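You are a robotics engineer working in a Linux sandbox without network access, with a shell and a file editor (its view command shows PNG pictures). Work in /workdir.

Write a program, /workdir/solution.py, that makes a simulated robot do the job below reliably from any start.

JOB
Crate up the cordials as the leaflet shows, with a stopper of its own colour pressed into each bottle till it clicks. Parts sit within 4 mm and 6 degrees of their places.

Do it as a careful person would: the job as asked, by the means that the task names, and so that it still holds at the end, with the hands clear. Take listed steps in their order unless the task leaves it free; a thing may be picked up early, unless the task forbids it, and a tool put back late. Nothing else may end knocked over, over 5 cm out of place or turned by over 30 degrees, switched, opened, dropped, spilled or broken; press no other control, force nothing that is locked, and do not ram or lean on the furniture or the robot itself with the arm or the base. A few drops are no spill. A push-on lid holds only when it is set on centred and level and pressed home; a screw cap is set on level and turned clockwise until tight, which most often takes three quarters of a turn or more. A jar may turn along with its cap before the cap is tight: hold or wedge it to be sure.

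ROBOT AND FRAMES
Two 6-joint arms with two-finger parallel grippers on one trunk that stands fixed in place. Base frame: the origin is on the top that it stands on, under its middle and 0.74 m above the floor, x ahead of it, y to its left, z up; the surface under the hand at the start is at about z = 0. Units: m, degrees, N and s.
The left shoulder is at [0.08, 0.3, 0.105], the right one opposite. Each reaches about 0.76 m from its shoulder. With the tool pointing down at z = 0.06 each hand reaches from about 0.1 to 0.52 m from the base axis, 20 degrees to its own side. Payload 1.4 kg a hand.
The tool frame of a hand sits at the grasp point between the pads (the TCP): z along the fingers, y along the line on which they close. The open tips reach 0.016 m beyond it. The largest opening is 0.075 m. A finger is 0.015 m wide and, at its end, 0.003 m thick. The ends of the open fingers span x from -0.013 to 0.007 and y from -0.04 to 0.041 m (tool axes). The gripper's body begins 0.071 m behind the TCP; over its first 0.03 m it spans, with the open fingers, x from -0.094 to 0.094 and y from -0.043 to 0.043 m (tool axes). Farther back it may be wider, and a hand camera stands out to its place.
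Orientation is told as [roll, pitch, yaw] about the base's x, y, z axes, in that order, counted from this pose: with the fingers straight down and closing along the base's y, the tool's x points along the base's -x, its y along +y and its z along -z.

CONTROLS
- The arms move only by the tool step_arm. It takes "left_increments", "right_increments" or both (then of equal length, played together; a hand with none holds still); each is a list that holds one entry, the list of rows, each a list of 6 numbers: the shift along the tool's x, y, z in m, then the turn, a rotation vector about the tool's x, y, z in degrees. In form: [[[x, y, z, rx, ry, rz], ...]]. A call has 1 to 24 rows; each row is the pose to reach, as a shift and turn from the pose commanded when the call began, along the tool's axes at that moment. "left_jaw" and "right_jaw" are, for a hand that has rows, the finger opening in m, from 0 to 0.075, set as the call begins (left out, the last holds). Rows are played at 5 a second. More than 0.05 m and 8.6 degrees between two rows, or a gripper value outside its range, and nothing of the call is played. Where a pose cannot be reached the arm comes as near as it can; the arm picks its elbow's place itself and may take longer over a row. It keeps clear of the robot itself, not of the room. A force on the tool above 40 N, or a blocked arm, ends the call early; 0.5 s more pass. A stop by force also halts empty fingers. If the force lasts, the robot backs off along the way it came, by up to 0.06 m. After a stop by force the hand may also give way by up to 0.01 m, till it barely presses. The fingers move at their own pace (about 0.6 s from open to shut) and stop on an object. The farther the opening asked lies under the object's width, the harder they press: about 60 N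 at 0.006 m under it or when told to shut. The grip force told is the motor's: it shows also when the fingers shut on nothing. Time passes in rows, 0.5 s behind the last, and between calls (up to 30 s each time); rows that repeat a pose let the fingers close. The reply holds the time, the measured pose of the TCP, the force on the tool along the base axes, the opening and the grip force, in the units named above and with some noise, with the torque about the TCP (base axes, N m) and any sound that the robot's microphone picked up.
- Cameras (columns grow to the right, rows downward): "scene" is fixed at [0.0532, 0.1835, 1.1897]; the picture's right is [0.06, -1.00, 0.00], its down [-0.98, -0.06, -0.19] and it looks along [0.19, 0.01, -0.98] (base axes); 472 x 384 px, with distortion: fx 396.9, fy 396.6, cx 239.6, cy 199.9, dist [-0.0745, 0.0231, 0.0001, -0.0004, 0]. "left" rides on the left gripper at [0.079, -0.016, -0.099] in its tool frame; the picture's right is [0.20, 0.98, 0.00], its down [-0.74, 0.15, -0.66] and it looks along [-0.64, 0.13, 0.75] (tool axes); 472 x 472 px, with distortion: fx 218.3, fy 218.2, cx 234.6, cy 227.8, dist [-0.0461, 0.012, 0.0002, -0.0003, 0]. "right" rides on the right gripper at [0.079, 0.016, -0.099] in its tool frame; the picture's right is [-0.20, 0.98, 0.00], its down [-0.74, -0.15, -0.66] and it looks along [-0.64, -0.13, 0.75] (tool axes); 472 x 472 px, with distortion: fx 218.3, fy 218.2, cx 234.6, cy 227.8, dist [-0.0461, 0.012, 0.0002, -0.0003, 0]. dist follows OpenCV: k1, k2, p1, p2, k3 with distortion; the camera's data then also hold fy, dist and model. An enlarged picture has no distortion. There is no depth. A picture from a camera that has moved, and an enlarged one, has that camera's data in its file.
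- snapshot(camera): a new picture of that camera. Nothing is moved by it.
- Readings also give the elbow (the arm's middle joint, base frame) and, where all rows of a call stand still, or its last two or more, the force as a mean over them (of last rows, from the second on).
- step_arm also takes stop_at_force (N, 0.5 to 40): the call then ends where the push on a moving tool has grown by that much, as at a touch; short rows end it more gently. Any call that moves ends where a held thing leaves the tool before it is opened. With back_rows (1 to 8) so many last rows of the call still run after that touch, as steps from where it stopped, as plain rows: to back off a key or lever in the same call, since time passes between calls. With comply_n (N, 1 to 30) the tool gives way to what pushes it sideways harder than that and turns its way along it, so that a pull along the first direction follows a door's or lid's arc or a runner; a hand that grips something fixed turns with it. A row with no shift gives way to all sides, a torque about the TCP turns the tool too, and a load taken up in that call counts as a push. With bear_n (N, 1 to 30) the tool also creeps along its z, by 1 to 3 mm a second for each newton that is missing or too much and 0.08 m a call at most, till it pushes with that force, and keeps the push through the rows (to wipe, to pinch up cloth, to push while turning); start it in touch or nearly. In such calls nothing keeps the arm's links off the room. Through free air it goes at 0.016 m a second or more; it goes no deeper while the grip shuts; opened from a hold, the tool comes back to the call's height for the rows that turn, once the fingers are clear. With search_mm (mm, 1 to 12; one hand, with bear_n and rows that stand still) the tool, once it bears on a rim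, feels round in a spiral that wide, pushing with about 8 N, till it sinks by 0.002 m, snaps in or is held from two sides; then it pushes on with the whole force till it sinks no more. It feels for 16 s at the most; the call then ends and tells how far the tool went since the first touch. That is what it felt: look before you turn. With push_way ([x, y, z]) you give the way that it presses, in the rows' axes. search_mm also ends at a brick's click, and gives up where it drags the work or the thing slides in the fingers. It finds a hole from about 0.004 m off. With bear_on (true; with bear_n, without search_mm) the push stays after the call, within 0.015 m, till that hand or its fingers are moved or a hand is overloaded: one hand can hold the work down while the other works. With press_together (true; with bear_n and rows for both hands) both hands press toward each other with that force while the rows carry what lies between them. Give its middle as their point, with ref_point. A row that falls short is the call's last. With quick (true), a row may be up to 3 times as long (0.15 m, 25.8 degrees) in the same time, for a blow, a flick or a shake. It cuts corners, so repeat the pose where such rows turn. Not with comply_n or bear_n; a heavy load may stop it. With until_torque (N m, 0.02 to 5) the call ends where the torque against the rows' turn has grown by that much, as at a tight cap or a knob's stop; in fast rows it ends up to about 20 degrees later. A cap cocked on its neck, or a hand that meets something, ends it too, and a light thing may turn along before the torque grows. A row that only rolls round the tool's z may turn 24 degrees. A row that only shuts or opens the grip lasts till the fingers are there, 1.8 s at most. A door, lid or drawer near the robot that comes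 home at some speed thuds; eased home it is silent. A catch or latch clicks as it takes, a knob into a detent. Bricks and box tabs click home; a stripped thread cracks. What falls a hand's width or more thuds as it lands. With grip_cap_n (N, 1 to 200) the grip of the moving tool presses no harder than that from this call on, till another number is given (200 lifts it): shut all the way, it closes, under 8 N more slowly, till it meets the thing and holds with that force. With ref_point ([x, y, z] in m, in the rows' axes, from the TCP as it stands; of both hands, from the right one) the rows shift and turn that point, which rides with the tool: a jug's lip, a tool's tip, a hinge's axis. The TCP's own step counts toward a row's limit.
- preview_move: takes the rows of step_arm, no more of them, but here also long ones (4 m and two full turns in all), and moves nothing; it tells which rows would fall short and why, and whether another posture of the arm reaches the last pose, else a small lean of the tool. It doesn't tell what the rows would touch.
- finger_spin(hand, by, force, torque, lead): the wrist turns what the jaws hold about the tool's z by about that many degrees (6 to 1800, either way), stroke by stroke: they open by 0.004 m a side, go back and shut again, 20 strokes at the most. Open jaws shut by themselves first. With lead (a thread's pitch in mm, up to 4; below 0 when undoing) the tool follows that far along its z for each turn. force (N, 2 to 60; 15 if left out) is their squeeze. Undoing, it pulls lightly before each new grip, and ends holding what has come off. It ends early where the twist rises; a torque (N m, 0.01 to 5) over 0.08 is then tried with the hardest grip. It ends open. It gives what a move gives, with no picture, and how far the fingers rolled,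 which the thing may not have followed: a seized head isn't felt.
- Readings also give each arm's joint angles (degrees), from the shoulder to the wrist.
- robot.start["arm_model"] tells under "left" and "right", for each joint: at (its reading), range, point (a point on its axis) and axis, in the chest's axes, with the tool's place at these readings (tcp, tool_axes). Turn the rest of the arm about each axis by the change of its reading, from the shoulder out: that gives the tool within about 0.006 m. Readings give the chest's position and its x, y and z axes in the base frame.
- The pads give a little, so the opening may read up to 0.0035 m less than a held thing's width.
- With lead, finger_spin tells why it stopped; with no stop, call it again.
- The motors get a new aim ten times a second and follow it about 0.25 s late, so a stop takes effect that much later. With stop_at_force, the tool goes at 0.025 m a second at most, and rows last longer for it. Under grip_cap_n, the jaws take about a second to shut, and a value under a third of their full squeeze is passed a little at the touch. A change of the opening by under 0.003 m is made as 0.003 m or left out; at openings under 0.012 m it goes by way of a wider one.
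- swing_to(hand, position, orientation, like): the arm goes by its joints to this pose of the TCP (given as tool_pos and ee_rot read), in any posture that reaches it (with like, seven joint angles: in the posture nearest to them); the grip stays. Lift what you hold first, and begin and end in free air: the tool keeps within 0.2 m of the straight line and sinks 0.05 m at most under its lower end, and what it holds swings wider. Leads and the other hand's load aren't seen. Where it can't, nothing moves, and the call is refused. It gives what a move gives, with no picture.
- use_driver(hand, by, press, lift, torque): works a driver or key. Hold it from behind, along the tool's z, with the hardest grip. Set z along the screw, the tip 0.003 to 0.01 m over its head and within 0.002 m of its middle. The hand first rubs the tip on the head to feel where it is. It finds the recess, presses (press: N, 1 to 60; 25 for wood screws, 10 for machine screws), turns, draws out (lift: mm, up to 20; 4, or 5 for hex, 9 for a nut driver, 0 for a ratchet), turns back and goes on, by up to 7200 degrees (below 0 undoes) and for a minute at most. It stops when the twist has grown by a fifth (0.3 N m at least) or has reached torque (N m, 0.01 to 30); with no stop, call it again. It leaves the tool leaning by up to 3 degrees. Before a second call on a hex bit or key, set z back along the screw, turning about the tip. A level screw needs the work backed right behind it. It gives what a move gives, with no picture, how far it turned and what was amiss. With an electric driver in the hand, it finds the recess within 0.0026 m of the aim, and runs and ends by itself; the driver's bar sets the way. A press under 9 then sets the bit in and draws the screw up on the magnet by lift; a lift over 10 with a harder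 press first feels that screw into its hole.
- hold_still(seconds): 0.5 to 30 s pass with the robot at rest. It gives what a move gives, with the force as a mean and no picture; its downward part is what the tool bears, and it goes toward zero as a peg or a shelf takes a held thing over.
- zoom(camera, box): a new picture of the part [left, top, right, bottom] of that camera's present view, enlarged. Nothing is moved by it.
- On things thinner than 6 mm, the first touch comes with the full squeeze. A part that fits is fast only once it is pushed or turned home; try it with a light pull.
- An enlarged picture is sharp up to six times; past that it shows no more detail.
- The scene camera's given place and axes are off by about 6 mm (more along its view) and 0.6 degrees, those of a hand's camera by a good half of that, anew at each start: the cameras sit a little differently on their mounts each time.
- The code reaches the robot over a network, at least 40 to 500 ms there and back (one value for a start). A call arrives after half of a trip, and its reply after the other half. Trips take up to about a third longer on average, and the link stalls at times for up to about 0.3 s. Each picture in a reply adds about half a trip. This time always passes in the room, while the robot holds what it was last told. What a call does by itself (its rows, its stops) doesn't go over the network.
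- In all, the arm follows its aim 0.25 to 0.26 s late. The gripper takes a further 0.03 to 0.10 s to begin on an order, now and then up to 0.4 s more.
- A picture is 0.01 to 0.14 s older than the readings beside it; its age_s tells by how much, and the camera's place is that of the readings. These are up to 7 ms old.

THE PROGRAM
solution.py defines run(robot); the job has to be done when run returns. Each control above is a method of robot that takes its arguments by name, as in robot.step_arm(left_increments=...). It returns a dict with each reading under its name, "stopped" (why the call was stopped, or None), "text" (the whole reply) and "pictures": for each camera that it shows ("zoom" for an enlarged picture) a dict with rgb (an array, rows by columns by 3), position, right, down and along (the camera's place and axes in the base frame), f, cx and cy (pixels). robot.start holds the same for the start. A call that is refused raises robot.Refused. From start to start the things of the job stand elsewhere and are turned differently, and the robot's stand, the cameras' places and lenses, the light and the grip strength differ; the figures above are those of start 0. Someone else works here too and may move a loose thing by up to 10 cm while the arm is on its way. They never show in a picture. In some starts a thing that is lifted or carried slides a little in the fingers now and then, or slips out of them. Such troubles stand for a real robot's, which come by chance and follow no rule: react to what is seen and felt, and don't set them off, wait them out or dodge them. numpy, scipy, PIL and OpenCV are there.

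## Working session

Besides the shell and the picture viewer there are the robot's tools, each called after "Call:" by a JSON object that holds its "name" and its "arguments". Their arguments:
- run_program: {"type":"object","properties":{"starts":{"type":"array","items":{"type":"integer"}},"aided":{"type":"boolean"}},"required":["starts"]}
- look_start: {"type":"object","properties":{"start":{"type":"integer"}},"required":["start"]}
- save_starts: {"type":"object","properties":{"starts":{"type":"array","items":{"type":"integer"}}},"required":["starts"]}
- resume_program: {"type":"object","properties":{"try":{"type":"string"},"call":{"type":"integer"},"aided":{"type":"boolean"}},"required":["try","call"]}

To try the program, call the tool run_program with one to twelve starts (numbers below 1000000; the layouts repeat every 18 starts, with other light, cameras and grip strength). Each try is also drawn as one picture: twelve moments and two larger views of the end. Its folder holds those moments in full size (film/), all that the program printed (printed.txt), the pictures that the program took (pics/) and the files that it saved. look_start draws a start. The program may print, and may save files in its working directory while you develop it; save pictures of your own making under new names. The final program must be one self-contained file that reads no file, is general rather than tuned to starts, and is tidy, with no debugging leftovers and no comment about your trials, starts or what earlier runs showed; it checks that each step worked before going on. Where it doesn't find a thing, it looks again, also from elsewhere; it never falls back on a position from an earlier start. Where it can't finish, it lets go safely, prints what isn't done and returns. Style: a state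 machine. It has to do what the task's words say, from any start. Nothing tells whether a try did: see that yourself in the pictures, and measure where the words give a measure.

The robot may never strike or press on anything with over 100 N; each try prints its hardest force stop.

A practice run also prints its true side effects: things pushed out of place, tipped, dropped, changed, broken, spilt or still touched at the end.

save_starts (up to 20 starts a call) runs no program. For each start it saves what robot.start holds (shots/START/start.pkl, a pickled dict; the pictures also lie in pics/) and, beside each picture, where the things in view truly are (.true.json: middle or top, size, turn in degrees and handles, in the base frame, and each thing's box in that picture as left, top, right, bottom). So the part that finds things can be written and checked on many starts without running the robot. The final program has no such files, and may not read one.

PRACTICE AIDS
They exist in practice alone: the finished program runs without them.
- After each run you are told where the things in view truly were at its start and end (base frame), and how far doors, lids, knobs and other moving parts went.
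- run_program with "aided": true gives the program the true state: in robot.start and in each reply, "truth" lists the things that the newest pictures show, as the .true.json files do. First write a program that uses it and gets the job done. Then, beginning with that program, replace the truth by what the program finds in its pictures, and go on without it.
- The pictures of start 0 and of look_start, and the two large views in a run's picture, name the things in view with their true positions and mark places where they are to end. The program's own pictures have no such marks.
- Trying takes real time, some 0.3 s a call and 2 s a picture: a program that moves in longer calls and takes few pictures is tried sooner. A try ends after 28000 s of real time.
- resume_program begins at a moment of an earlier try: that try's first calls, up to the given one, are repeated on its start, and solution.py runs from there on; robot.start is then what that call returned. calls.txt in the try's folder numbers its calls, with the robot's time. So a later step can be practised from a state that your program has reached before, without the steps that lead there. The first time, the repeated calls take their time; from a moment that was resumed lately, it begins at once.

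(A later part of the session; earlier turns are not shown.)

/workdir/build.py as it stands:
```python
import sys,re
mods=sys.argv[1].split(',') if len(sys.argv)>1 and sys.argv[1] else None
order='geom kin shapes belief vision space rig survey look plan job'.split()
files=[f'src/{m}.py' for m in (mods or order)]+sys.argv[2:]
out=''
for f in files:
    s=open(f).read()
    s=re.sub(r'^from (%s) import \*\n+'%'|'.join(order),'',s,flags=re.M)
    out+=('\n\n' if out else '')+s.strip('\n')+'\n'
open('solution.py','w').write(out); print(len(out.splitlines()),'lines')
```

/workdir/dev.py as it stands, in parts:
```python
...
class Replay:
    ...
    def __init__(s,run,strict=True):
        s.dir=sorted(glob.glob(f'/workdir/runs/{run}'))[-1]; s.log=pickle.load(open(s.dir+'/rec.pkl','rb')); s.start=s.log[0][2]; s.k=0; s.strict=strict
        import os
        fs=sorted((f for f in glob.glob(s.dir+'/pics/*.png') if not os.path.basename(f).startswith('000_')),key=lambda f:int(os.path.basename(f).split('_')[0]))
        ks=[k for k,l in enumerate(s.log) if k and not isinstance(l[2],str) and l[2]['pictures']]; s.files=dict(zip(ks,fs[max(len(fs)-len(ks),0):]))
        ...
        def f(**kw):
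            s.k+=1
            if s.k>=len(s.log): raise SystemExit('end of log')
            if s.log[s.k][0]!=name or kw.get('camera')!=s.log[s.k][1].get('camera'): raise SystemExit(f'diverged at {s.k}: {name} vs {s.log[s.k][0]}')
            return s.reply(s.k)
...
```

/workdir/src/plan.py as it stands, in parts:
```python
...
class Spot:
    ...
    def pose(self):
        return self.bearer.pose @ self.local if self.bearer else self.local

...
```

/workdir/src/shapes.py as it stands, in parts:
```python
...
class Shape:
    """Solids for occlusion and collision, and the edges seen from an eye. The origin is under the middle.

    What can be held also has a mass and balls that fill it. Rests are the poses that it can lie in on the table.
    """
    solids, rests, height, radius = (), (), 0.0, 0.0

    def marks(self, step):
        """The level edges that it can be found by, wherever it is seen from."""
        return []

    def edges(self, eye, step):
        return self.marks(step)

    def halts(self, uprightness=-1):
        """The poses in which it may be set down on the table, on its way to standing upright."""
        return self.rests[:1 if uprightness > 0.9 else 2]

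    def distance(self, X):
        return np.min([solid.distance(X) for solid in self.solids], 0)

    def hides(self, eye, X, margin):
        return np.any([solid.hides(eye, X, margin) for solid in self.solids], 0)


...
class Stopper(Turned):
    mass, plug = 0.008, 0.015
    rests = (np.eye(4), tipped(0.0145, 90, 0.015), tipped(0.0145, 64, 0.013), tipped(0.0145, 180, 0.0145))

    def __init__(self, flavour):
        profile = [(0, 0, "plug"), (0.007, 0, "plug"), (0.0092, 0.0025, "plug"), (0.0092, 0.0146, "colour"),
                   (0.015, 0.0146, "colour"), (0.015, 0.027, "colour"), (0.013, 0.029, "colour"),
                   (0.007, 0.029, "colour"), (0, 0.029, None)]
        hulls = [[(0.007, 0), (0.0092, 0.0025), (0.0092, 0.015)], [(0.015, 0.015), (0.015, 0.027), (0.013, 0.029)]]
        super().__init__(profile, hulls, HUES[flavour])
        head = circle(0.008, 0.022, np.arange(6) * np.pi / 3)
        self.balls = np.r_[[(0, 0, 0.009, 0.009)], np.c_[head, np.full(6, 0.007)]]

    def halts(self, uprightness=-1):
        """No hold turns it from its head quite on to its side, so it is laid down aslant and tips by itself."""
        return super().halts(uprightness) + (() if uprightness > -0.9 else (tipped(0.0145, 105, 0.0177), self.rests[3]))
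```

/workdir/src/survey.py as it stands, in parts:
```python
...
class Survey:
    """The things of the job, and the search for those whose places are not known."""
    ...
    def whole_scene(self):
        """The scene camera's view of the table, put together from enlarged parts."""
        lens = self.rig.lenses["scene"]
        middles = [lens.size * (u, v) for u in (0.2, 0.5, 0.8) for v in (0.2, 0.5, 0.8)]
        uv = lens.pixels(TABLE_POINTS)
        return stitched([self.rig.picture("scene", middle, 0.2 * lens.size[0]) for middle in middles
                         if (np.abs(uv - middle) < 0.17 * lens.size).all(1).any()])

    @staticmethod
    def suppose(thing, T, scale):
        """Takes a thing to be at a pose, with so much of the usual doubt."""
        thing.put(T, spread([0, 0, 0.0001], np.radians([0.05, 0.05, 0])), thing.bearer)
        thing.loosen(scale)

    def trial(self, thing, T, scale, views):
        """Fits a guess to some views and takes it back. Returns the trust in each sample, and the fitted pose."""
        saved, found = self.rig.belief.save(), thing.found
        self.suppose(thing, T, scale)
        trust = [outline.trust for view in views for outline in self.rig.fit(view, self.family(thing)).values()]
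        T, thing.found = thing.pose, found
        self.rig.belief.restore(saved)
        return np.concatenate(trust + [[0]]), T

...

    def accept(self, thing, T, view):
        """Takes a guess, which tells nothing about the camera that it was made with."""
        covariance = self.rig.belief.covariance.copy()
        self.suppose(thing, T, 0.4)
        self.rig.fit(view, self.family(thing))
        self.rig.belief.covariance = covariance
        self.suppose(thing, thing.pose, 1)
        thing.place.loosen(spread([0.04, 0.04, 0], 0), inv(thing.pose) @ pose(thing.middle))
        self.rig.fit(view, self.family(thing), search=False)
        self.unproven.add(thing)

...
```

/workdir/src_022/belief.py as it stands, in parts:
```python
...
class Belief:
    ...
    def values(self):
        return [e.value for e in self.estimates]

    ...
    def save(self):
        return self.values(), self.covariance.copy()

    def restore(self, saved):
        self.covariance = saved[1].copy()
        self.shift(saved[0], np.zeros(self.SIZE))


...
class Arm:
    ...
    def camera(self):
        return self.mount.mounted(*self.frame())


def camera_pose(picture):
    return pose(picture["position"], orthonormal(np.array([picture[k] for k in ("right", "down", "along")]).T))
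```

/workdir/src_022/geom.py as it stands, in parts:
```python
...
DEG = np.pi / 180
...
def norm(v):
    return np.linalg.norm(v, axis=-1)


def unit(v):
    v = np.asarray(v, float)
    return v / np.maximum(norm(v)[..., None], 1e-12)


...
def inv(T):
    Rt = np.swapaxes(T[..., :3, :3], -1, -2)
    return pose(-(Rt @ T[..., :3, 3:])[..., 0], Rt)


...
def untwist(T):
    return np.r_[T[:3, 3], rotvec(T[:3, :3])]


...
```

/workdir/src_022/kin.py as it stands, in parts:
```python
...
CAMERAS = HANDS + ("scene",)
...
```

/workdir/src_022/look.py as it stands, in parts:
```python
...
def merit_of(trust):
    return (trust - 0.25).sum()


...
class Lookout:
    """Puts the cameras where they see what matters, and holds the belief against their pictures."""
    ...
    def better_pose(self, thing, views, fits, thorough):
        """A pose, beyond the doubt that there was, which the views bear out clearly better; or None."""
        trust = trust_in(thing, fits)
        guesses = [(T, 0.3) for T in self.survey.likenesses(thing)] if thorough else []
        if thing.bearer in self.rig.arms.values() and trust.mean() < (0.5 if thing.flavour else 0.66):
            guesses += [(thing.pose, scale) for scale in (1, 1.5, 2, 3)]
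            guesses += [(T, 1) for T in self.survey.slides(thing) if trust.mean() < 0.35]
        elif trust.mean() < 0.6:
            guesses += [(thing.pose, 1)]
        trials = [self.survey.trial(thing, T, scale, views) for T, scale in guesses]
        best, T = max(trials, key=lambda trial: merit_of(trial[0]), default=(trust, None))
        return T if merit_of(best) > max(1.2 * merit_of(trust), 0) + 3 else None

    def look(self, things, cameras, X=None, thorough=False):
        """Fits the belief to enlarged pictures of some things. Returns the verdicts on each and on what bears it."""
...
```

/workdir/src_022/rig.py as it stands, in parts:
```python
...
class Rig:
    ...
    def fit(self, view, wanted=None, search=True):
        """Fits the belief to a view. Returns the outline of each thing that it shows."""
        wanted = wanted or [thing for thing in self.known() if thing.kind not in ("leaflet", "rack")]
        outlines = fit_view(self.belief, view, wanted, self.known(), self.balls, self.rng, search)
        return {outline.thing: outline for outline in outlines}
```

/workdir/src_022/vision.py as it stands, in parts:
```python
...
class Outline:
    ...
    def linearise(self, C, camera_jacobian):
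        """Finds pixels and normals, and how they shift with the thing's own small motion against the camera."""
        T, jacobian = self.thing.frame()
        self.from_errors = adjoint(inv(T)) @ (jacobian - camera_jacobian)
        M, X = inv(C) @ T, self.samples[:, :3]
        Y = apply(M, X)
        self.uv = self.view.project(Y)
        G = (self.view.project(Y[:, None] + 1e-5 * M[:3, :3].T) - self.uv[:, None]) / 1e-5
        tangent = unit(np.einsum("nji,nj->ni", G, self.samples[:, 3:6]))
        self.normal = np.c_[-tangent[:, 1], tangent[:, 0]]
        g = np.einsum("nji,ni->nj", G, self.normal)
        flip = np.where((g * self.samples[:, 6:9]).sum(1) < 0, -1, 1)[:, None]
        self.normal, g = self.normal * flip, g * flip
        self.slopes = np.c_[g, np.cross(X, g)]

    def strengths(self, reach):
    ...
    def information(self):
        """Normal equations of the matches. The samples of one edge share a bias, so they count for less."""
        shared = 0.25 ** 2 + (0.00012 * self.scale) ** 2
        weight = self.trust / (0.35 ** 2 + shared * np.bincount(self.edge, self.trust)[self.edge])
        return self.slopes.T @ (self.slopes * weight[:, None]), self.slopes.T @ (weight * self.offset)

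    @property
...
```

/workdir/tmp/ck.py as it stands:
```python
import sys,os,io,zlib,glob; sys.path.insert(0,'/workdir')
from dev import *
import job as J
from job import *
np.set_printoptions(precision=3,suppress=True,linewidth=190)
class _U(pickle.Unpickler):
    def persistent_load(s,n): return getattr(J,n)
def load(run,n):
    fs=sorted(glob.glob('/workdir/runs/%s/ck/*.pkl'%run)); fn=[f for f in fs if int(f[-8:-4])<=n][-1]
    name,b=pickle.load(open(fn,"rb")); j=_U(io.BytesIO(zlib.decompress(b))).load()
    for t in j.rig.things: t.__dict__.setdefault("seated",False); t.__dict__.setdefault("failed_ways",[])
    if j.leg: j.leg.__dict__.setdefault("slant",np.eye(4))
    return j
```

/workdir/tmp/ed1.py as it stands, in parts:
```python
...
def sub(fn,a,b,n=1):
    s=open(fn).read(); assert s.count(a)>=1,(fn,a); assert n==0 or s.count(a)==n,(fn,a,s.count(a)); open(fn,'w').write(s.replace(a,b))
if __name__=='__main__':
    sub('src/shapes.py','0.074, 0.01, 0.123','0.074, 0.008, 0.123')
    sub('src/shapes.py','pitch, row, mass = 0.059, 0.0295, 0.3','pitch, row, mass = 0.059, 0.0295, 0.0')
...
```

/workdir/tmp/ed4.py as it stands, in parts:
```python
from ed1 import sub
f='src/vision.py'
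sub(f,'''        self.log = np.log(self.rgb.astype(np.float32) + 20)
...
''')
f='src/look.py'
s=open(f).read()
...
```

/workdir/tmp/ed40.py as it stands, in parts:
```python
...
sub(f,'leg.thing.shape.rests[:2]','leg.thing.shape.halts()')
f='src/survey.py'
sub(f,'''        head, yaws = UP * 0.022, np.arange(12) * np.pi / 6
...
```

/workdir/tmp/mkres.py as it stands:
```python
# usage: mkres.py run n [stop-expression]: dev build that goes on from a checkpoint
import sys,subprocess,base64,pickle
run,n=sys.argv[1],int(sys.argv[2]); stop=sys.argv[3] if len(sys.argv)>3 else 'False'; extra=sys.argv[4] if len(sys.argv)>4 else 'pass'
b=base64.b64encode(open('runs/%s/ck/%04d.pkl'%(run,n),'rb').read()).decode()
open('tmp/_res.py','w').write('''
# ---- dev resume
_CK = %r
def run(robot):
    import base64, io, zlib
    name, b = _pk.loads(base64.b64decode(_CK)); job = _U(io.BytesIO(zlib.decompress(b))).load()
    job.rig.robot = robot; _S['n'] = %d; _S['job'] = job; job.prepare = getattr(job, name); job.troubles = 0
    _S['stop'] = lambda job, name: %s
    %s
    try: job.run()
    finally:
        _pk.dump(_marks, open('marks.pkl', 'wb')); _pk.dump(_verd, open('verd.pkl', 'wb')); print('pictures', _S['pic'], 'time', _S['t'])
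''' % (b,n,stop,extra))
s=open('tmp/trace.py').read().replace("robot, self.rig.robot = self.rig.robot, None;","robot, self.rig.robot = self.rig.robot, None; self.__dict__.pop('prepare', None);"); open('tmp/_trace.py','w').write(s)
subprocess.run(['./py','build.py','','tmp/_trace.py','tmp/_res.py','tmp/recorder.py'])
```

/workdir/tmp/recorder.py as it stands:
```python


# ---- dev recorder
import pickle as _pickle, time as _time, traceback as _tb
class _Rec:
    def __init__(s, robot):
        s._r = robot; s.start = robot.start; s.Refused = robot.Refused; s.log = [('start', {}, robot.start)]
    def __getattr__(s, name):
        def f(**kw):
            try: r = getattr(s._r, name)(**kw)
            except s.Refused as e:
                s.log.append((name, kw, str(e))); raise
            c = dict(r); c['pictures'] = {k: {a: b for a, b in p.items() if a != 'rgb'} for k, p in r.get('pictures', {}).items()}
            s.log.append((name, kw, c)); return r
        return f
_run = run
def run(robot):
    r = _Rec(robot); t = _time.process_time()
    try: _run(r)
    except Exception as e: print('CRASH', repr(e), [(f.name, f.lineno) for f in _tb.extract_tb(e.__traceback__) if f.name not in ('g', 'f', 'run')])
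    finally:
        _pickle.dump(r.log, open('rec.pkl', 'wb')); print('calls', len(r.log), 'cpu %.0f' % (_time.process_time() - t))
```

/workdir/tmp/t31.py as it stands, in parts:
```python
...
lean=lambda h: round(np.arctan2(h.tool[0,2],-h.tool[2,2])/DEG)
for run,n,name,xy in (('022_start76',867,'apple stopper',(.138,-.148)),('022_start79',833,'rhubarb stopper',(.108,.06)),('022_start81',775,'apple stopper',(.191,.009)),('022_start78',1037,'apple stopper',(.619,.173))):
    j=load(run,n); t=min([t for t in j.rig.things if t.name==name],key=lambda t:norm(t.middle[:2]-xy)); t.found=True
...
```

View /workdir/tmp/a.png

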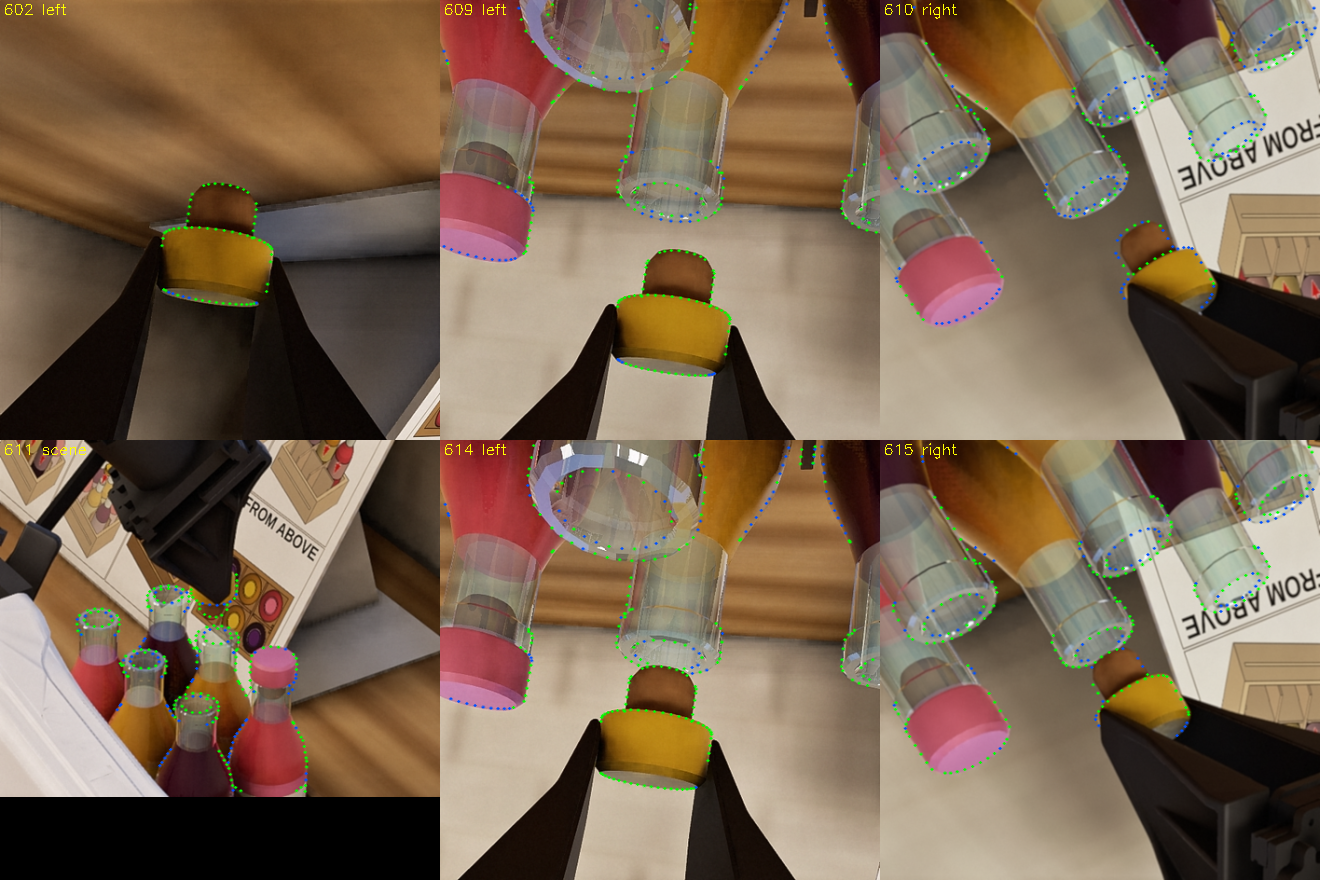

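```bash
cd /workdir && cat >> tmp/ck.py <<'EOF'
class Stop(Exception): pass
def replay_to(run,ck_run,n,call,base=0):
    """Replays from a checkpoint till the look that ends at this call. Returns the job, and the views of that look."""
    j=load(ck_run,n); R=Replay(run); R.k=n-base; j.rig.robot=R; f=Lookout.close_views; out=[]
    def g(s,*a):
        v=f(s,*a)
        if R.k+base>=call: out.append(v); raise Stop
        return v
    Lookout.close_views=g
    name=pickle.load(open('/workdir/runs/%s/ck/%04d.pkl'%(ck_run,n),'rb'))[0]; state=getattr(j,name)
    try:
        while True: state=state()
    except Stop: pass
    finally: Lookout.close_views=f
    return j,out[0]
EOF
sed -i 's/    if j.leg: j.leg.__dict__.setdefault("slant",np.eye(4))/    if j.leg: j.leg.__dict__.setdefault("slant",np.eye(4))\n    j.survey.__dict__.setdefault("losses",[])/' tmp/ck.py
cat > tmp/t40.py <<'EOF'
from ck import *
np.set_printoptions(precision=1,suppress=True)
for call in (603,611):
    j,views=replay_to('023_start78','022_start78',584,call,584); t=j.leg.thing; rig=j.rig; B=rig.belief; s0=B.save(); T0=t.pose
    ray=unit(t.middle-views[0].camera()[0][:3,3]); print(call,'ray',ray,'dist',norm(t.middle-views[0].camera()[0][:3,3])*1e3,'scale',views[0].focal[0]/.13,len(views))
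    for d in range(-6,16,2):
        B.restore(s0); j.survey.suppose(t,pose(ray*d*1e-3)@T0,.15); r=[]
        for v in views:
            o=rig.fit(v,[t]).get(t); r.append('n%d s%.2f m%.1f d%.1f'%(len(o.edge),o.support,merit_of(o.trust),(t.pose-T0)[:3,3]@ray*1e3) if o else '-')
        print(d,' | '.join(r))
EOF
./py tmp/t40.py
```

```text
603 ray [ 0.7  0.7 -0.2] dist 141.42401390589677 scale 4248.461538461538 2
-6 n73 s0.69 m32.3 d-3.5 | n9 s0.68 m3.9 d-3.8
-4 n72 s0.69 m31.7 d-2.1 | n9 s0.65 m3.6 d-2.6
-2 n71 s0.65 m28.5 d-1.1 | n9 s0.65 m3.6 d-1.8
0 n68 s0.74 m33.5 d0.8 | n9 s0.74 m4.4 d-0.1
2 n65 s0.73 m31.3 d2.0 | n9 s0.73 m4.3 d1.0
4 n64 s0.68 m27.3 d3.3 | n9 s0.73 m4.3 d2.1
6 n66 s0.61 m23.8 d4.8 | n10 s0.65 m4.0 d3.4
8 n68 s0.58 m22.4 d6.1 | n10 s0.61 m3.6 d4.4
10 n68 s0.58 m22.3 d7.9 | n9 s0.50 m2.3 d6.6
12 n69 s0.55 m21.0 d9.6 | n9 s0.46 m1.8 d8.1
14 n69 s0.51 m18.0 d11.1 | n9 s0.52 m2.5 d11.7
611 ray [ 0.9 -0.2 -0.2] dist 142.7376985044922 scale 4358.461538461538 3
-6 n72 s0.73 m34.3 d-3.6 | n36 s0.53 m10.3 d-3.6 | n19 s0.72 m8.9 d-2.3
-4 n70 s0.78 m37.1 d-2.5 | n38 s0.55 m11.4 d-2.8 | n22 s0.70 m10.0 d-2.1
-2 n68 s0.78 m36.4 d-1.5 | n40 s0.53 m11.2 d-1.9 | n23 s0.70 m10.4 d-1.9
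0 n69 s0.71 m31.6 d-0.1 | n40 s0.56 m12.5 d-0.4 | n22 s0.72 m10.4 d-1.6
2 n70 s0.61 m25.4 d2.0 | n36 s0.68 m15.4 d1.4 | n23 s0.61 m8.2 d-1.3
4 n67 s0.61 m24.2 d3.1 | n36 s0.60 m12.8 d2.3 | n23 s0.54 m6.7 d-1.1
6 n69 s0.60 m23.9 d4.1 | n37 s0.39 m5.2 d3.1 | n23 s0.28 m0.8 d1.6
8 n69 s0.56 m21.5 d5.6 | n39 s0.23 m-0.7 d5.6 | n24 s0.26 m0.4 d4.3
10 n68 s0.59 m23.1 d7.3 | n40 s0.10 m-6.0 d7.3 | n21 s0.21 m-0.8 d7.3
12 n69 s0.56 m21.6 d8.7 | n40 s0.13 m-4.9 d8.7 | n20 s0.27 m0.4 d9.3
14 n69 s0.57 m22.2 d12.4 | n39 s0.09 m-6.3 d12.4 | n20 s0.45 m4.0 d13.0
```

```bash
cd /workdir && cat > tmp/t41.py <<'EOF'
from ck import *
import sys
np.set_printoptions(precision=1,suppress=True)
cases=[]
for call in (611,616):
    j,views=replay_to('023_start78','022_start78',584,call,584); cases.append((j,views))
for doubt in map(float,sys.argv[1:]):
  Stopper.size_doubt=doubt
  for j,views in cases:
    t=j.leg.thing; rig=j.rig; B=rig.belief; s0=B.save(); T0=t.pose; b=j.leg.target.bearer
    ray=unit(t.middle-views[0].camera()[0][:3,3]); j.lookout.close_views=lambda *a: views; out=[]
    for d in (-14,-10,-6,0,4,7,10,14):
        B.restore(s0); j.survey.suppose(t,pose(ray*d*1e-3)@T0,.2)
        j.lookout.look([t,b],CAMERAS); out.append('%d: %.1f'%(d,(t.pose-b.pose)[:3,3]@ray*1e3))
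    B.restore(s0); print(doubt,' | '.join(out))
EOF
cat > tmp/ed41.py <<'EOF'
from ed1 import sub
f='src/vision.py'
sub(f,'''        self.slopes = np.c_[g, np.cross(X, g)]
''','''        self.slopes, self.ray = np.c_[g, np.cross(X, g)], np.r_[X.mean(0) - inv(M)[:3, 3], 0, 0, 0]
''')
sub(f,'''        return self.slopes.T @ (self.slopes * weight[:, None]), self.slopes.T @ (weight * self.offset)
''','''        H, g = self.slopes.T @ (self.slopes * weight[:, None]), self.slopes.T @ (weight * self.offset)
        doubt = self.ray * self.thing.shape.size_doubt
        discount = np.eye(6) - np.outer(H @ doubt, doubt) / (1 + doubt @ H @ doubt)
        return discount @ H, discount @ g
''')
f='src/shapes.py'
sub(f,'''    solids, rests, height, radius = (), (), 0.0, 0.0
''','''    solids, rests, height, radius = (), (), 0.0, 0.0
    size_doubt = 0.0  # by what share its size in a picture may mislead about its distance
''')
sub(f,'''    mass, plug = 0.008, 0.015
''','''    mass, plug, size_doubt = 0.008, 0.015, 0.04
''')
EOF
cp -r src /tmp/src_before && ./py tmp/ed41.py && sed -i 's/^class Stop(Exception): pass/class Stop(Exception): pass\nDOUBT=Stopper.size_doubt/' tmp/ck.py && sed -i 's/^cases=\[\]/cases=[]; Stopper.size_doubt=0/' tmp/t41.py && ./py tmp/t41.py 0 0.02 0.04 0.08
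```

```text
0.0 -14: -45.0 | -10: -48.4 | -6: -44.8 | 0: -44.2 | 4: -39.3 | 7: -38.2 | 10: -35.2 | 14: -32.3
0.0 -14: -42.7 | -10: -31.7 | -6: -42.7 | 0: -41.9 | 4: -41.3 | 7: -35.2 | 10: -33.2 | 14: -31.6
0.02 -14: -45.5 | -10: -48.2 | -6: -46.7 | 0: -44.5 | 4: -39.6 | 7: -45.8 | 10: -34.0 | 14: -29.9
0.02 -14: -43.2 | -10: -43.2 | -6: -42.7 | 0: -42.7 | 4: -36.6 | 7: -43.2 | 10: -33.1 | 14: -30.7
0.04 -14: -45.2 | -10: -48.2 | -6: -46.5 | 0: -45.2 | 4: -39.3 | 7: -45.3 | 10: -34.1 | 14: -46.1
0.04 -14: -52.8 | -10: -50.2 | -6: -43.0 | 0: -42.8 | 4: -36.6 | 7: -43.1 | 10: -33.3 | 14: -31.6
0.08 -14: -45.1 | -10: -48.7 | -6: -46.9 | 0: -44.4 | 4: -39.2 | 7: -45.3 | 10: -34.1 | 14: -45.0
0.08 -14: -43.1 | -10: -50.2 | -6: -42.8 | 0: -42.9 | 4: -36.6 | 7: -43.2 | 10: -33.3 | 14: -42.9
```

```bash
cd /workdir && cat > tmp/ed42.py <<'EOF'
from ed1 import sub
f='src/survey.py'
sub(f,'''    def accept(self, thing, T, view):''','''    @staticmethod
    def depths(thing):
        """Poses of a held thing that look much the same to the camera of the hand that holds it."""
        ray = unit(thing.middle - thing.bearer.camera()[0][:3, 3])
        return [pose(ray * depth) @ thing.pose for depth in np.linspace(-0.0125, 0.0125, 10)]

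    def accept(self, thing, T, view):''')
f='src/look.py'
sub(f,'''        if thing.bearer in self.rig.arms.values() and trust.mean() < (0.5 if thing.flavour else 0.66):
''','''        held = thing.bearer in self.rig.arms.values()
        if held and thing.kind == "stopper" and len(views) > 1 and trust.mean() < 0.68:
            guesses += [(T, 0.2) for T in self.survey.depths(thing)]
        if held and trust.mean() < (0.5 if thing.flavour else 0.66):
''')
EOF
cp -r src /tmp/src_b2; ./py tmp/ed42.py; cat > tmp/t41.py <<'EOF'
import sys,os,pickle
from ck import *
np.set_printoptions(precision=1,suppress=True)
bp=Lookout.better_pose; cases=[]; Stopper.size_doubt=0; dp=Survey.depths; Survey.depths=staticmethod(lambda t: [])
import itertools
def cases_of(calls):
  for call in calls:
    yield replay_to('023_start78','022_start78',584,call,584)
cases=list(cases_of((611,616))); Survey.depths=staticmethod(dp)
for doubt in map(float,sys.argv[1:]):
  Stopper.size_doubt=doubt
  for j,views in cases:
    t=j.leg.thing; rig=j.rig; B=rig.belief; s0=B.save(); T0=t.pose; b=j.leg.target.bearer
    ray=unit(t.middle-views[0].camera()[0][:3,3]); j.lookout.close_views=lambda *a: views; out=[]
    for d in (-14,-10,-6,-3,0,2,4,7,10,14):
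        B.restore(s0); j.survey.suppose(t,pose(ray*d*1e-3)@T0,.2)
        j.lookout.look([t,b],CAMERAS); out.append('%d: %.1f'%(d,(t.pose-b.pose)[:3,3]@ray*1e3))
    B.restore(s0); print(doubt,' | '.join(out))
EOF
./py tmp/t41.py 0 0.04
```

```text
0.0 -14: -44.5 | -10: -44.6 | -6: -44.8 | -3: -44.6 | 0: -44.2 | 2: -44.5 | 4: -44.6 | 7: -44.6 | 10: -44.6 | 14: -44.3
0.0 -14: -42.2 | -10: -42.0 | -6: -42.7 | -3: -42.6 | 0: -41.9 | 2: -41.8 | 4: -41.5 | 7: -42.0 | 10: -42.2 | 14: -41.9
0.04 -14: -45.4 | -10: -45.3 | -6: -45.5 | -3: -45.5 | 0: -44.2 | 2: -45.6 | 4: -45.4 | 7: -45.3 | 10: -45.6 | 14: -46.4
0.04 -14: -42.9 | -10: -43.0 | -6: -43.1 | -3: -42.9 | 0: -42.7 | 2: -41.9 | 4: -43.1 | 7: -43.2 | 10: -43.1 | 14: -43.1
```

```bash
cd /workdir && for s in 73 80; do echo == $s; grep -n "does not sit right" -B22 -A6 runs/022_start$s/log.txt | cut -d- -f2- | cut -c1-5,12-150 | sed 's/  */ /g'; done
```

```text
== 73
 407 glide r miss [-0.7 -0.9 -3.5] h 88.5 push 0.0 F [ 0. 0. -6.] jaw 25.6 tilt 0.6
 408 glide r miss [3.1 0.9 3.7] h 95.7 push 0.0 F [6. 4. 0.] jaw 25.6 tilt 0.8
 409 glide r miss [-3.9 -3.5 -4.8] h 87.2 push 0.0 F [ -7. -5. -10.] jaw 25.6 tilt 1.1
 409 LOWER
 410 glide r miss [-1. -1.6 0.3] h 82.5 push 0.0 F [6. 2. 0.] jaw 25.6 tilt 0.2
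 411 glide r miss [ 0.5 -0.2 -0.9] h 76.3 push 0.0 F [5. 3. 1.] jaw 25.6 tilt 0.2
 412 glide r miss [0.5 0.6 1.5] h 70.5 push 0.0 F [5. 3. 0.] jaw 25.6 tilt 0.4
 413 glide r miss [-0.6 0.3 0.4] h 64.4 push 0.0 F [6. 4. 1.] jaw 25.6 tilt 0.2
 414 glide r miss [-1.1 0. -0.9] h 58.1 push 0.0 F [ 5. 4. -0.] jaw 25.6 tilt 0.2
 415 glide r miss [-0.2 0.5 0.1] h 35.1 push 0.0 F [ 5. 4. -1.] jaw 25.6 tilt 0.2
 416 glide r miss [-0.9 0.2 -1.2] h 9.8 push 0.0 F [ 6. 4. -1.] jaw 25.6 tilt 0.2
 417 glide r miss [-1. 0.6 0.2] h 3.2 push 0.0 F [ 1. 0. -2.] jaw 25.6 tilt 0.2
 418 glide r miss [-0.5 0.7 1.9] h -0.1 push 0.0 F [2. 1. 3.] jaw 25.6 tilt 0.3
 419 glide r miss [4.9 3.6 6.7] h -0.3 push 0.0 F [4. 2. 4.] jaw 25.6 tilt 1.2
 420 glide r miss [5.6 4.1 3.4] h 1.2 push 5.0 F [-1. -1. 0.] jaw 25.6 tilt 1.3
 420 RELEASE
 421 glide r miss [-0.3 0.5 -0.2] h 1.0 push 3.7 F [-2. -2. -0.] jaw 25.6 tilt 0.1
 423 glide r miss [-1.5 -0.5 -1. ] push 0.0 F [-5. -2. -4.] jaw 55.5 tilt 0.1
 423 VERIFY
 426 fit right bottle n100 s0.66 err[-29.2 2. -0.2] tilt 1.8/0
 426 fit left bottle n51 s0.62 err[-28.9 1.8 -0.4] tilt 1.1/0
 426 fit scene bottle n42 s0.55 err[-29. 1.9 -0.4] tilt 1.0/0
476: 59s TROUBLE the rhubarb bottle does not sit right
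 426 RECOVER
 428 CHOOSE
 428 APPROACH rhubarb bottle [473. -18.1 90.6] right lean 70 [ 0. 0. 153.] price 1.8 to [469.5 -20.9 8.1]
 429 go left [-85. -33. 15. -50. 48. 79.] miss [ 0.5 -0.3 0. ]
 430 go right [ 31. 9. -3. -74. 6. 1.] miss [-0.2 -0.2 -2.3]
 431 fit scene 0.62 0.69 0.37 0.43 0.44 0.50 0.39 0.49 0.58 0.57 0.67
== 80
 439 glide r miss [-1.3 -0.2 -2.1] h 89.9 push 0.0 F [ 1. 2. -3.] jaw 26.9 tilt 0.3
 440 glide r miss [1.8 0.2 2.1] h 94.1 push 0.0 F [-1. 0. -6.] jaw 26.9 tilt 0.6
 441 glide r miss [ 0.5 -0.2 1.7] h 93.7 push 0.0 F [-2. -0. -6.] jaw 26.9 tilt 0.2
 441 LOWER
 442 glide r miss [ 1. -0. 2.1] h 90.8 push 0.0 F [-1. 1. -1.] jaw 26.9 tilt 0.3
 443 glide r miss [0.2 0.1 0.5] h 84.3 push 0.0 F [-0. -0. -1.] jaw 26.9 tilt 0.2
 444 glide r miss [0.4 0.3 0.2] h 79.0 push 0.0 F [-0. 1. -1.] jaw 26.9 tilt 0.2
 445 glide r miss [ 0.9 -1.6 -0.2] h 68.8 push 0.0 F [-0. -1. -1.] jaw 26.9 tilt 0.5
 446 glide r miss [ 1.1 -1. 0.1] h 64.1 push 0.0 F [-0. 1. -1.] jaw 26.9 tilt 0.4
 447 glide r miss [ 1.7 -0.4 0.5] h 59.5 push 0.0 F [ 0. 0. -1.] jaw 26.9 tilt 0.3
 448 glide r miss [ 0.5 -1.2 0.6] h 35.6 push 0.0 F [-1. 0. -2.] jaw 26.9 tilt 0.1
 449 glide r miss [ 0.7 -1. 0.8] h 11.8 push 0.0 F [ 0. 1. -1.] jaw 26.9 tilt 0.2
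 450 glide r miss [ 0.4 -1.2 0.8] h 3.8 push 0.0 F [-0. -0. -1.] jaw 26.9 tilt 0.1
 451 glide r miss [ 1.1 -0.8 1.4] h -0.6 push 0.0 F [ 0. -0. -0.] jaw 26.9 tilt 0.2
 452 glide r miss [4.4 1. 7. ] h -0.0 push 0.0 F [-0. -1. 2.] jaw 26.9 tilt 1.1
 453 glide r miss [3.4 0.3 2.2] h 0.1 push 5.0 F [ 1. 1. -2.] jaw 26.9 tilt 0.4
 453 RELEASE
 454 glide r miss [-0.4 -0.2 -0.2] h -0.1 push 3.7 F [-1. 1. -3.] jaw 26.9 tilt 0.2
 456 glide r miss [ 0.5 -0. -3.9] push 0.0 F [ 0. 0. -3.] jaw 55.7 tilt 0.4
 456 VERIFY
 458 fit right bottle n63 s0.47 err[ -5.3 -10. -1.4] tilt 2.3/0
 458 fit scene bottle n15 s0.38 err[ -6.1 -10.1 -1.4] tilt 2.2/0
507: 82s TROUBLE the apple bottle does not sit right
 458 RECOVER
 460 CHOOSE
 460 APPROACH apple bottle [407.9 -79.1 89.6] right lean 44 [ 0. 0. 153.] price 1.6 to [403.7 -79.6 7.7]
 461 go right [ 31. 8. -10. -39. 1. -2.] miss [ 1. -4.4 0.3]
 462 fit scene 0.72 0.60 0.57 0.39 0.42 0.71 0.70 0.46 0.32 0.50
 463 fit right 0.77 0.64 0.38 0.47 0.46 0.41 0.45
```

```bash
cd /workdir && grep -n "far off its target" -B30 -A22 runs/022_start74/log.txt | cut -d- -f2- | cut -c1-5,12-170 | sed 's/  */ /g' | grep -v "glide\|fit scene 0"; echo; ./lg 022_start76 112 135 | cut -c1-150
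```

```text
 390 fit left bottle n80 s0.55 err[10.5 8.1 1.1] tilt 91.2/91
 390 CHOOSE
 390 APPROACH rhubarb bottle [ 222.5 -361.9 25.1] right lean 80 [ 0. 0. 153.] price 3.0 to [352.3 -8.9 7.6]
 391 go left [-22. 8. -17. -8. -34. -58.] miss [-1.8 -3.2 1.1]
 393 go right [ -4. -12. -2. -4. -5. 22.] miss [ 0.1 -0.2 0.1]
 395 fit right 0.62 0.43 0.66 0.40 0.32 0.33 0.49 0.56
 396 go right [ -4. 10. 21. -21. -5. 22.] miss [-0.3 0.4 1.1]
 396 REACH
 397 fit right bottle n115 s0.64 err[10.4 7.8 1.3] tilt 91.8/91
 399 fit right bottle n99 s0.64 err[10.6 7.7 1.3] tilt 91.6/91
 399 GRASP
 400 LIFT
 402 fit right bottle n91 s0.43 err[8.5 7.2 3.7] tilt 83.8/79 miss [-215.3 -380.8 27.2]
 402 BETTER rhubarb bottle [ 8.3 0.1 1.6 0.2 -3.9 -0.1] err[8.5 7.2 3.7] tilt 83.8/79
 402 fit right bottle n94 s0.58 err[10.2 7.4 1.2] tilt 79.8/79 miss [-213. -379.9 19.1]
 403 CARRY
 406 go right [ 43. -14. 19. -70. 7. 3.] miss [-2.3 1.5 0.6]
 406 ALIGN
 410 fit right bottle n90 s0.24 err[-7.9 -2.7 -2.9] tilt 0.6/15 miss [ -6.5 1.9 105.1]
 410 fit left bottle n78 s0.14 err[-8.3 -2.6 -3. ] tilt 0.6/15 | crate n80 s0.69 err[ 4.7 11. -0.3] tilt 0.1/0 miss [ -5.8 2.6 105. ]
 410 fit scene bottle n31 s0.05 err[-8.2 -3. -3. ] tilt 0.6/15 | crate n102 s0.71 err[ 4.9 10.6 -0.3] tilt 0.1/0 miss [ -5.8 2.8 105. ]
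 410 BETTER rhubarb bottle [ 38. -0.7 4.6 -0.5 -14.7 0.1] err[-8.2 -3. -3. ] tilt 0.6/15
 410 fit right bottle n92 s0.62 err[ 3. 10.2 -1.6] tilt 14.0/15 miss [ 18.5 29.6 108.7]
 410 fit left bottle n82 s0.62 err[ 2.7 10.4 -1.3] tilt 15.0/15 | crate n104 s0.52 err[ 4.7 11.2 -0.3] tilt 0.1/0 miss [ 19.8 31.3 109.5]
 410 fit scene bottle n15 s0.08 err[ 2.7 9.9 -1.3] tilt 15.0/15 | crate n91 s0.85 err[ 4.8 10.7 -0.3] tilt 0.1/0 miss [ 19.7 31.4 109.5]
462: 44s TROUBLE the rhubarb bottle is far off its target
 410 RECOVER
 410 LIFT
 413 fit left bottle n102 s0.68 err[ 3.3 10.3 -0.8] tilt 15.1/15 | crate n63 s0.56 err[ 4.9 10.8 -0.3] tilt 0.1/0 miss [ 18.3 32.1 110. ]
 413 fit right bottle n106 s0.63 err[ 3.3 10.3 -0.9] tilt 15.0/15 miss [ 18.2 31.8 109.8]
 414 CARRY
 415 go right [ 46. -2. -3. -46. -4. -4.] miss [ 2.2 -0.7 -0.3]
 415 ALIGN
 419 fit right bottle n93 s0.50 err[ 2.9 10. -1. ] tilt 1.0/1 miss [ 5. -4.8 104. ]
 419 fit left bottle n77 s0.56 err[ 3.7 9.4 -0.4] tilt 1.0/1 | crate n91 s0.63 err[ 4.4 11.3 -0.3] tilt 0.1/0 miss [ 4.3 -4.1 104.6]
 419 fit scene bottle n17 s0.03 err[ 3.8 9.2 -0.3] tilt 1.0/1 | crate n100 s0.89 err[ 4.7 11. -0.3] tilt 0.1/0 miss [ 4.2 -4. 104.6]
 424 fit right bottle n92 s0.51 err[ 3.2 9.2 -0.4] tilt 0.2/1 miss [-0.2 -0.9 91.5]
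 424 fit left bottle n81 s0.58 err[ 3.2 9. -0.5] tilt 0.3/1 | crate n84 s0.72 err[ 4.7 11.1 -0.3] tilt 0.1/0 miss [ 0.1 -0.3 91.5]
 424 fit scene bottle n18 s0.04 err[ 3.2 8.9 -0.5] tilt 0.4/1 | crate n91 s0.87 err[ 4.8 10.9 -0.3] tilt 0.1/0 miss [ 0.1 -0.2 91.5]
 424 LOWER

 113 go right [ 34. -33. 1. -12. 21. -18.] miss [-2.8 -2.4 0.5]
 115 go left [-10. 32. -44. -8. -51. -72.] miss [ 2.8 -2.5 0.2]
 116 fit scene 0.49 0.43 0.26 0.43 0.46 0.50 0.51 0.58 0.59 0.31
 117 fit left 0.71 0.60 0.73 0.74 0.42 0.60 0.46 0.44 0.51 0.50 0.55 0.39 0.35
 118 go left [-10. 32. -18. -27. -51. -72.] miss [-0. 0.5 -1.7]
 118 REACH
 120 fit left long divider n172 s0.79 err[-8.9 -9.9 0.4] tilt 0.2/0
 120 fit scene long divider n57 s0.15 err[-8.8 -9.9 0.4] tilt 0.2/0
 120 NEG rack scene seen 0.00 match 0.00 n0 s0.00 
 120 NEG long divider scene seen 0.00 match 0.00 n57 s0.15 err[-8.8 -9.9 0.4] tilt 0.2/0
 120 LOST rack [436.7 108.7 13.2]
 120 TROUBLE the long divider is not where it was
 120 RECOVER
 122 SEARCH
 132 fit scene 
 134 fit left 0.76 0.56 0.40 0.48 0.54 0.52 0.14 0.68 0.36
 134 FOUND rack left [435.2 107.3 13. ] err[-10.8 -10.7 0. ] tilt 0.0/0
```

```bash
cd /workdir && cat > tmp/t42.py <<'EOF'
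from ck import *
import sys
np.set_printoptions(precision=1,suppress=True,linewidth=220)
for d in sorted(glob.glob('/workdir/runs/%s_*'%sys.argv[1])):
    run=os.path.basename(d); ns=[int(f[-8:-4]) for f in sorted(glob.glob(d+'/ck/*.pkl'))]; out=[]
    for n in (ns[1],ns[-1]):
        j=load(run,n); out.append(' '.join(str(np.round(untwist(inv(a.nominal_foot)@a.foot.value)*np.repeat([1e3,1/DEG],3),1)) for a in j.rig.arms.values()))
    sc=untwist(inv(camera_pose(pickle.load(open(d+'/rec.pkl','rb'))[0][2]['pictures']['scene']))@j.rig.scene.value)*np.repeat([1e3,1/DEG],3)
    print(run[-2:],out[0],'\n  ',out[1],'zero',*[a.zero.value/DEG for a in j.rig.arms.values()],'scene',sc)
EOF
./py tmp/t42.py 022 | sed 's/  */ /g'
```

```text
72 [-14. -5.7 -1.2 -0.2 -1.2 -0. ] [-8.2 -4.4 -0.3 -0.1 -1.3 -0. ] 
 [-14.1 -5.8 -2.2 -0.3 -1.2 -0. ] [-7.2 -4.2 -2.6 0. -1.3 0. ] zero [-0.1 0.5 0. 0.9 1. 1.2] [ 0.1 0.8 -0.8 1.9 -0.4 1.2] scene [ 0.4 23.9 -13.2 0.9 0.1 0.2]
73 [-6.4 4.5 -1.6 -0.1 -1.2 -0. ] [-11.3 -1.1 -1.2 -0.1 -1.1 -0. ] 
 [-13.4 3.8 -2.8 -0.1 -1.2 -0. ] [-17.1 -0.4 -1.4 0. -1.1 -0. ] zero [-0.8 0.5 0.3 2.8 1.7 0.2] [-0.4 0.5 0. 2.5 2. -0.7] scene [ 11.9 15.9 -32.1 0. -0. -0.1]
74 [ 1.2 5.6 -5.8 -0.2 -1.2 0. ] [ 6.1 3.6 0.1 0. -0.8 0. ] 
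 [-0.5 6.5 -4. -0.2 -0.8 0. ] [ 8.1 5.4 -3.7 -0.1 -0.7 0. ] zero [ 0.8 0.6 -1.6 0.7 0.7 3.4] [ 1.3 0.1 -0.8 0. -0.7 -0.5] scene [-2.9 0.8 -4. 0. -0.6 -1.2]
75 [ -4. -11.1 -0.5 -0.4 -0.5 -0. ] [11.8 -2.9 -1. 0.2 -1.1 -0. ] 
 [-3.6 -5. 1.2 -0.2 -0.5 -0. ] [14.6 0.9 -0.6 0.1 -0.9 0. ] zero [-0.6 0.5 -0.8 -0.5 3.9 0.7] [ 0.8 0.8 -0.1 1.6 -1.8 -0.6] scene [ 3.9 5. -8. -0.1 -0.5 0.1]
76 [ 11.6 -13. -3.2 -0.5 -1.6 -0. ] [-31.3 -17.4 2.6 -0.6 0.5 -0. ] 
 [17.1 -8.2 -5.7 -0.6 -1.4 -0. ] [-33.1 -10.6 1.9 -0.7 -0.7 -0. ] zero [-0.6 1. -0.3 4.8 -0.3 -1.2] [-1. -0.2 0.3 -5.7 0.9 -2.1] scene [-39.6 18.8 -14.9 0.6 1.6 0.8]
77 [-5.8 -3.2 -3.8 0. -0.8 0. ] [15.7 -6.5 -2.6 -0.1 -0.5 0. ] 
 [-5.3 -0.7 -3.7 -0. -0.7 0. ] [14.6 -4.2 -5. -0. -0.5 0. ] zero [ 0.9 0.3 -0.6 1.6 -0.5 1.8] [ 0.4 0.7 -1.5 5.2 1. -0.4] scene [ 9.3 3.8 -10.2 0.4 -0.5 0.3]
78 [-0.2 4.4 0.6 0.1 -0.7 -0. ] [-2.5 1.9 0.6 0.3 -2.1 -0. ] 
 [-1.1 7.7 0.3 -0.2 -0.7 -0. ] [ 0.7 5.9 -0.7 0.2 -1.8 -0. ] zero [-0.2 0.3 -0.2 -1.5 1.4 1.6] [-0.1 1.4 -0.3 -1.7 0.3 -0.2] scene [ 6.7 -8. 5.8 -0.1 -0.2 -1. ]
79 [-3.9 -9.5 -0.6 0. -1.1 -0. ] [ -8.6 -10.6 1.3 -0.2 -1.2 -0. ] 
 [ 0.9 -10.5 -0.6 -0.1 -1.1 -0. ] [ -9.2 -12.8 -0.5 -0.1 -1.1 -0. ] zero [-1.1 0.5 0.1 -0.3 0.4 -1.4] [-1.8 0.7 -0. -0.4 2.4 -1.8] scene [ -4.3 1. -10.2 0.3 -0.2 0.8]
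80 [-10.8 -5.3 1. -0.2 -0.9 -0. ] [-9.9 -3.9 -3.1 0.3 -1.2 -0. ] 
 [-13.5 -7.9 0.9 -0.2 -1. -0. ] [-8.2 -6.1 -1.6 0.2 -1.1 -0. ] zero [-1. 0.6 -0.4 -1.9 1.6 0.2] [-0.1 0.5 -0.1 0. -2. -1.3] scene [ 1.8 10. -5.8 0.3 0.1 0.8]
81 [ 3.4 1.3 -2.2 -0.2 -1.2 0. ] [11.5 1.4 1.6 0.3 -1.7 0. ] 
 [ 8.5 7.9 -1.2 -0. -1. -0. ] [10.2 5.2 -3.1 0.1 -1.6 -0. ] zero [-0.8 0.7 -0.4 -0.1 0.1 -0.9] [-0.6 1.5 -1.3 2.5 -0.1 0.2] scene [-12.3 1.5 0.8 0.2 0.4 0.6]
82 [13.7 -1.2 -4.1 0.4 -1.4 0. ] [ 3.8 3.6 -5.2 0.4 -1.5 0. ] 
 [ 3.6 2.4 -4.9 0.3 -1.2 0. ] [10. 6.3 -3. 0.2 -1.4 0. ] zero [ 2.4 0.2 0.3 3.7 -0.6 -3.9] [ 2.2 0.4 -0.4 0.5 -0.9 -0.6] scene [-4.2 4.7 2.5 0. -0.5 -2.2]
83 [-17. 10.1 -1.6 0.2 -1.3 0. ] [-1.4 3. -0.4 -0. -1.4 0. ] 
 [-22.2 5.6 -0.9 0.1 -1.2 -0. ] [-18.5 -2. -0.2 -0.2 -1.5 -0. ] zero [-0. 0.5 -0.2 -2. -2.8 -0.6] [-1.4 0.7 0.4 0.6 1.8 -2.5] scene [-0.4 13. -9.3 0.9 0.9 0.9]
```

```bash
cd /workdir && ./py tmp/mkres.py 022_start81 775
```

```text
2803 lines
```

Call:
{"name": "resume_program", "arguments": {"try": "022_start81", "call": 775, "aided": true}}

```text
start 81: the program ran to its end; ended at 1752 s after 128 calls; force stops 0; side effects: none; picture: runs/024_start81/film.png
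truly, at the start (base frame, m): cordial crate middle [0.363, 0.199, 0.037], turned -85.0 degrees; long divider middle [0.464, 0.507, 0.055], turned -70.0 degrees; short divider middle [0.37, 0.473, 0.055], turned -70.0 degrees; short divider middle [0.417, 0.49, 0.055], turned -70.0 degrees; plum cordial bottle middle [0.105, 0.14, 0.083], turned 50.0 degrees; apple cordial bottle middle [0.375, -0.252, 0.083], turned -163.0 degrees; rhubarb cordial bottle middle [0.11, -0.015, 0.083], turned 41.0 degrees; rhubarb cordial bottle middle [0.321, 0.032, 0.083], turned 1.0 degrees; apple cordial bottle middle [0.327, -0.147, 0.083], turned -38.0 degrees; plum cordial bottle middle [0.416, -0.095, 0.083], turned 72.0 degrees; purple stopper middle [0.494, 0.061, 0.015], turned 87.0 degrees; yellow stopper middle [0.184, 0.217, 0.015], turned 11.0 degrees; pink stopper middle [0.466, 0.341, 0.015], turned 109.0 degrees; pink stopper middle [0.264, 0.407, 0.015], turned -166.0 degrees; yellow stopper middle [0.479, 0.152, 0.015], turned -57.0 degrees; purple stopper middle [0.525, 0.258, 0.015], turned -130.0 degrees
truly, at the end (base frame, m): cordial crate middle [0.363, 0.199, 0.037], turned -85.0 degrees; long divider middle [0.363, 0.198, 0.051], turned 95.0 degrees; short divider middle [0.365, 0.169, 0.051], turned -175.0 degrees; short divider middle [0.36, 0.227, 0.051], turned -175.0 degrees; plum cordial bottle middle [0.34, 0.137, 0.091], turned 97.0 degrees; apple cordial bottle middle [0.335, 0.193, 0.091], turned -141.0 degrees; rhubarb cordial bottle middle [0.398, 0.143, 0.091], turned 101.0 degrees; rhubarb cordial bottle middle [0.327, 0.255, 0.091], turned 12.0 degrees; apple cordial bottle middle [0.392, 0.201, 0.091], turned -23.0 degrees; plum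 cordial bottle middle [0.388, 0.259, 0.091], turned 75.0 degrees; purple stopper middle [0.388, 0.259, 0.174], turned 94.0 degrees; yellow stopper middle [0.392, 0.201, 0.174], turned -54.0 degrees; pink stopper middle [0.327, 0.255, 0.174], turned 174.0 degrees; pink stopper middle [0.398, 0.143, 0.174], turned 129.0 degrees; yellow stopper middle [0.335, 0.193, 0.174], turned 134.0 degrees; purple stopper middle [0.34, 0.137, 0.174], turned -105.0 degrees
The crate is packed and all bottles are stoppered.
pictures 58 time 1751.1
calls 129 cpu 26
```

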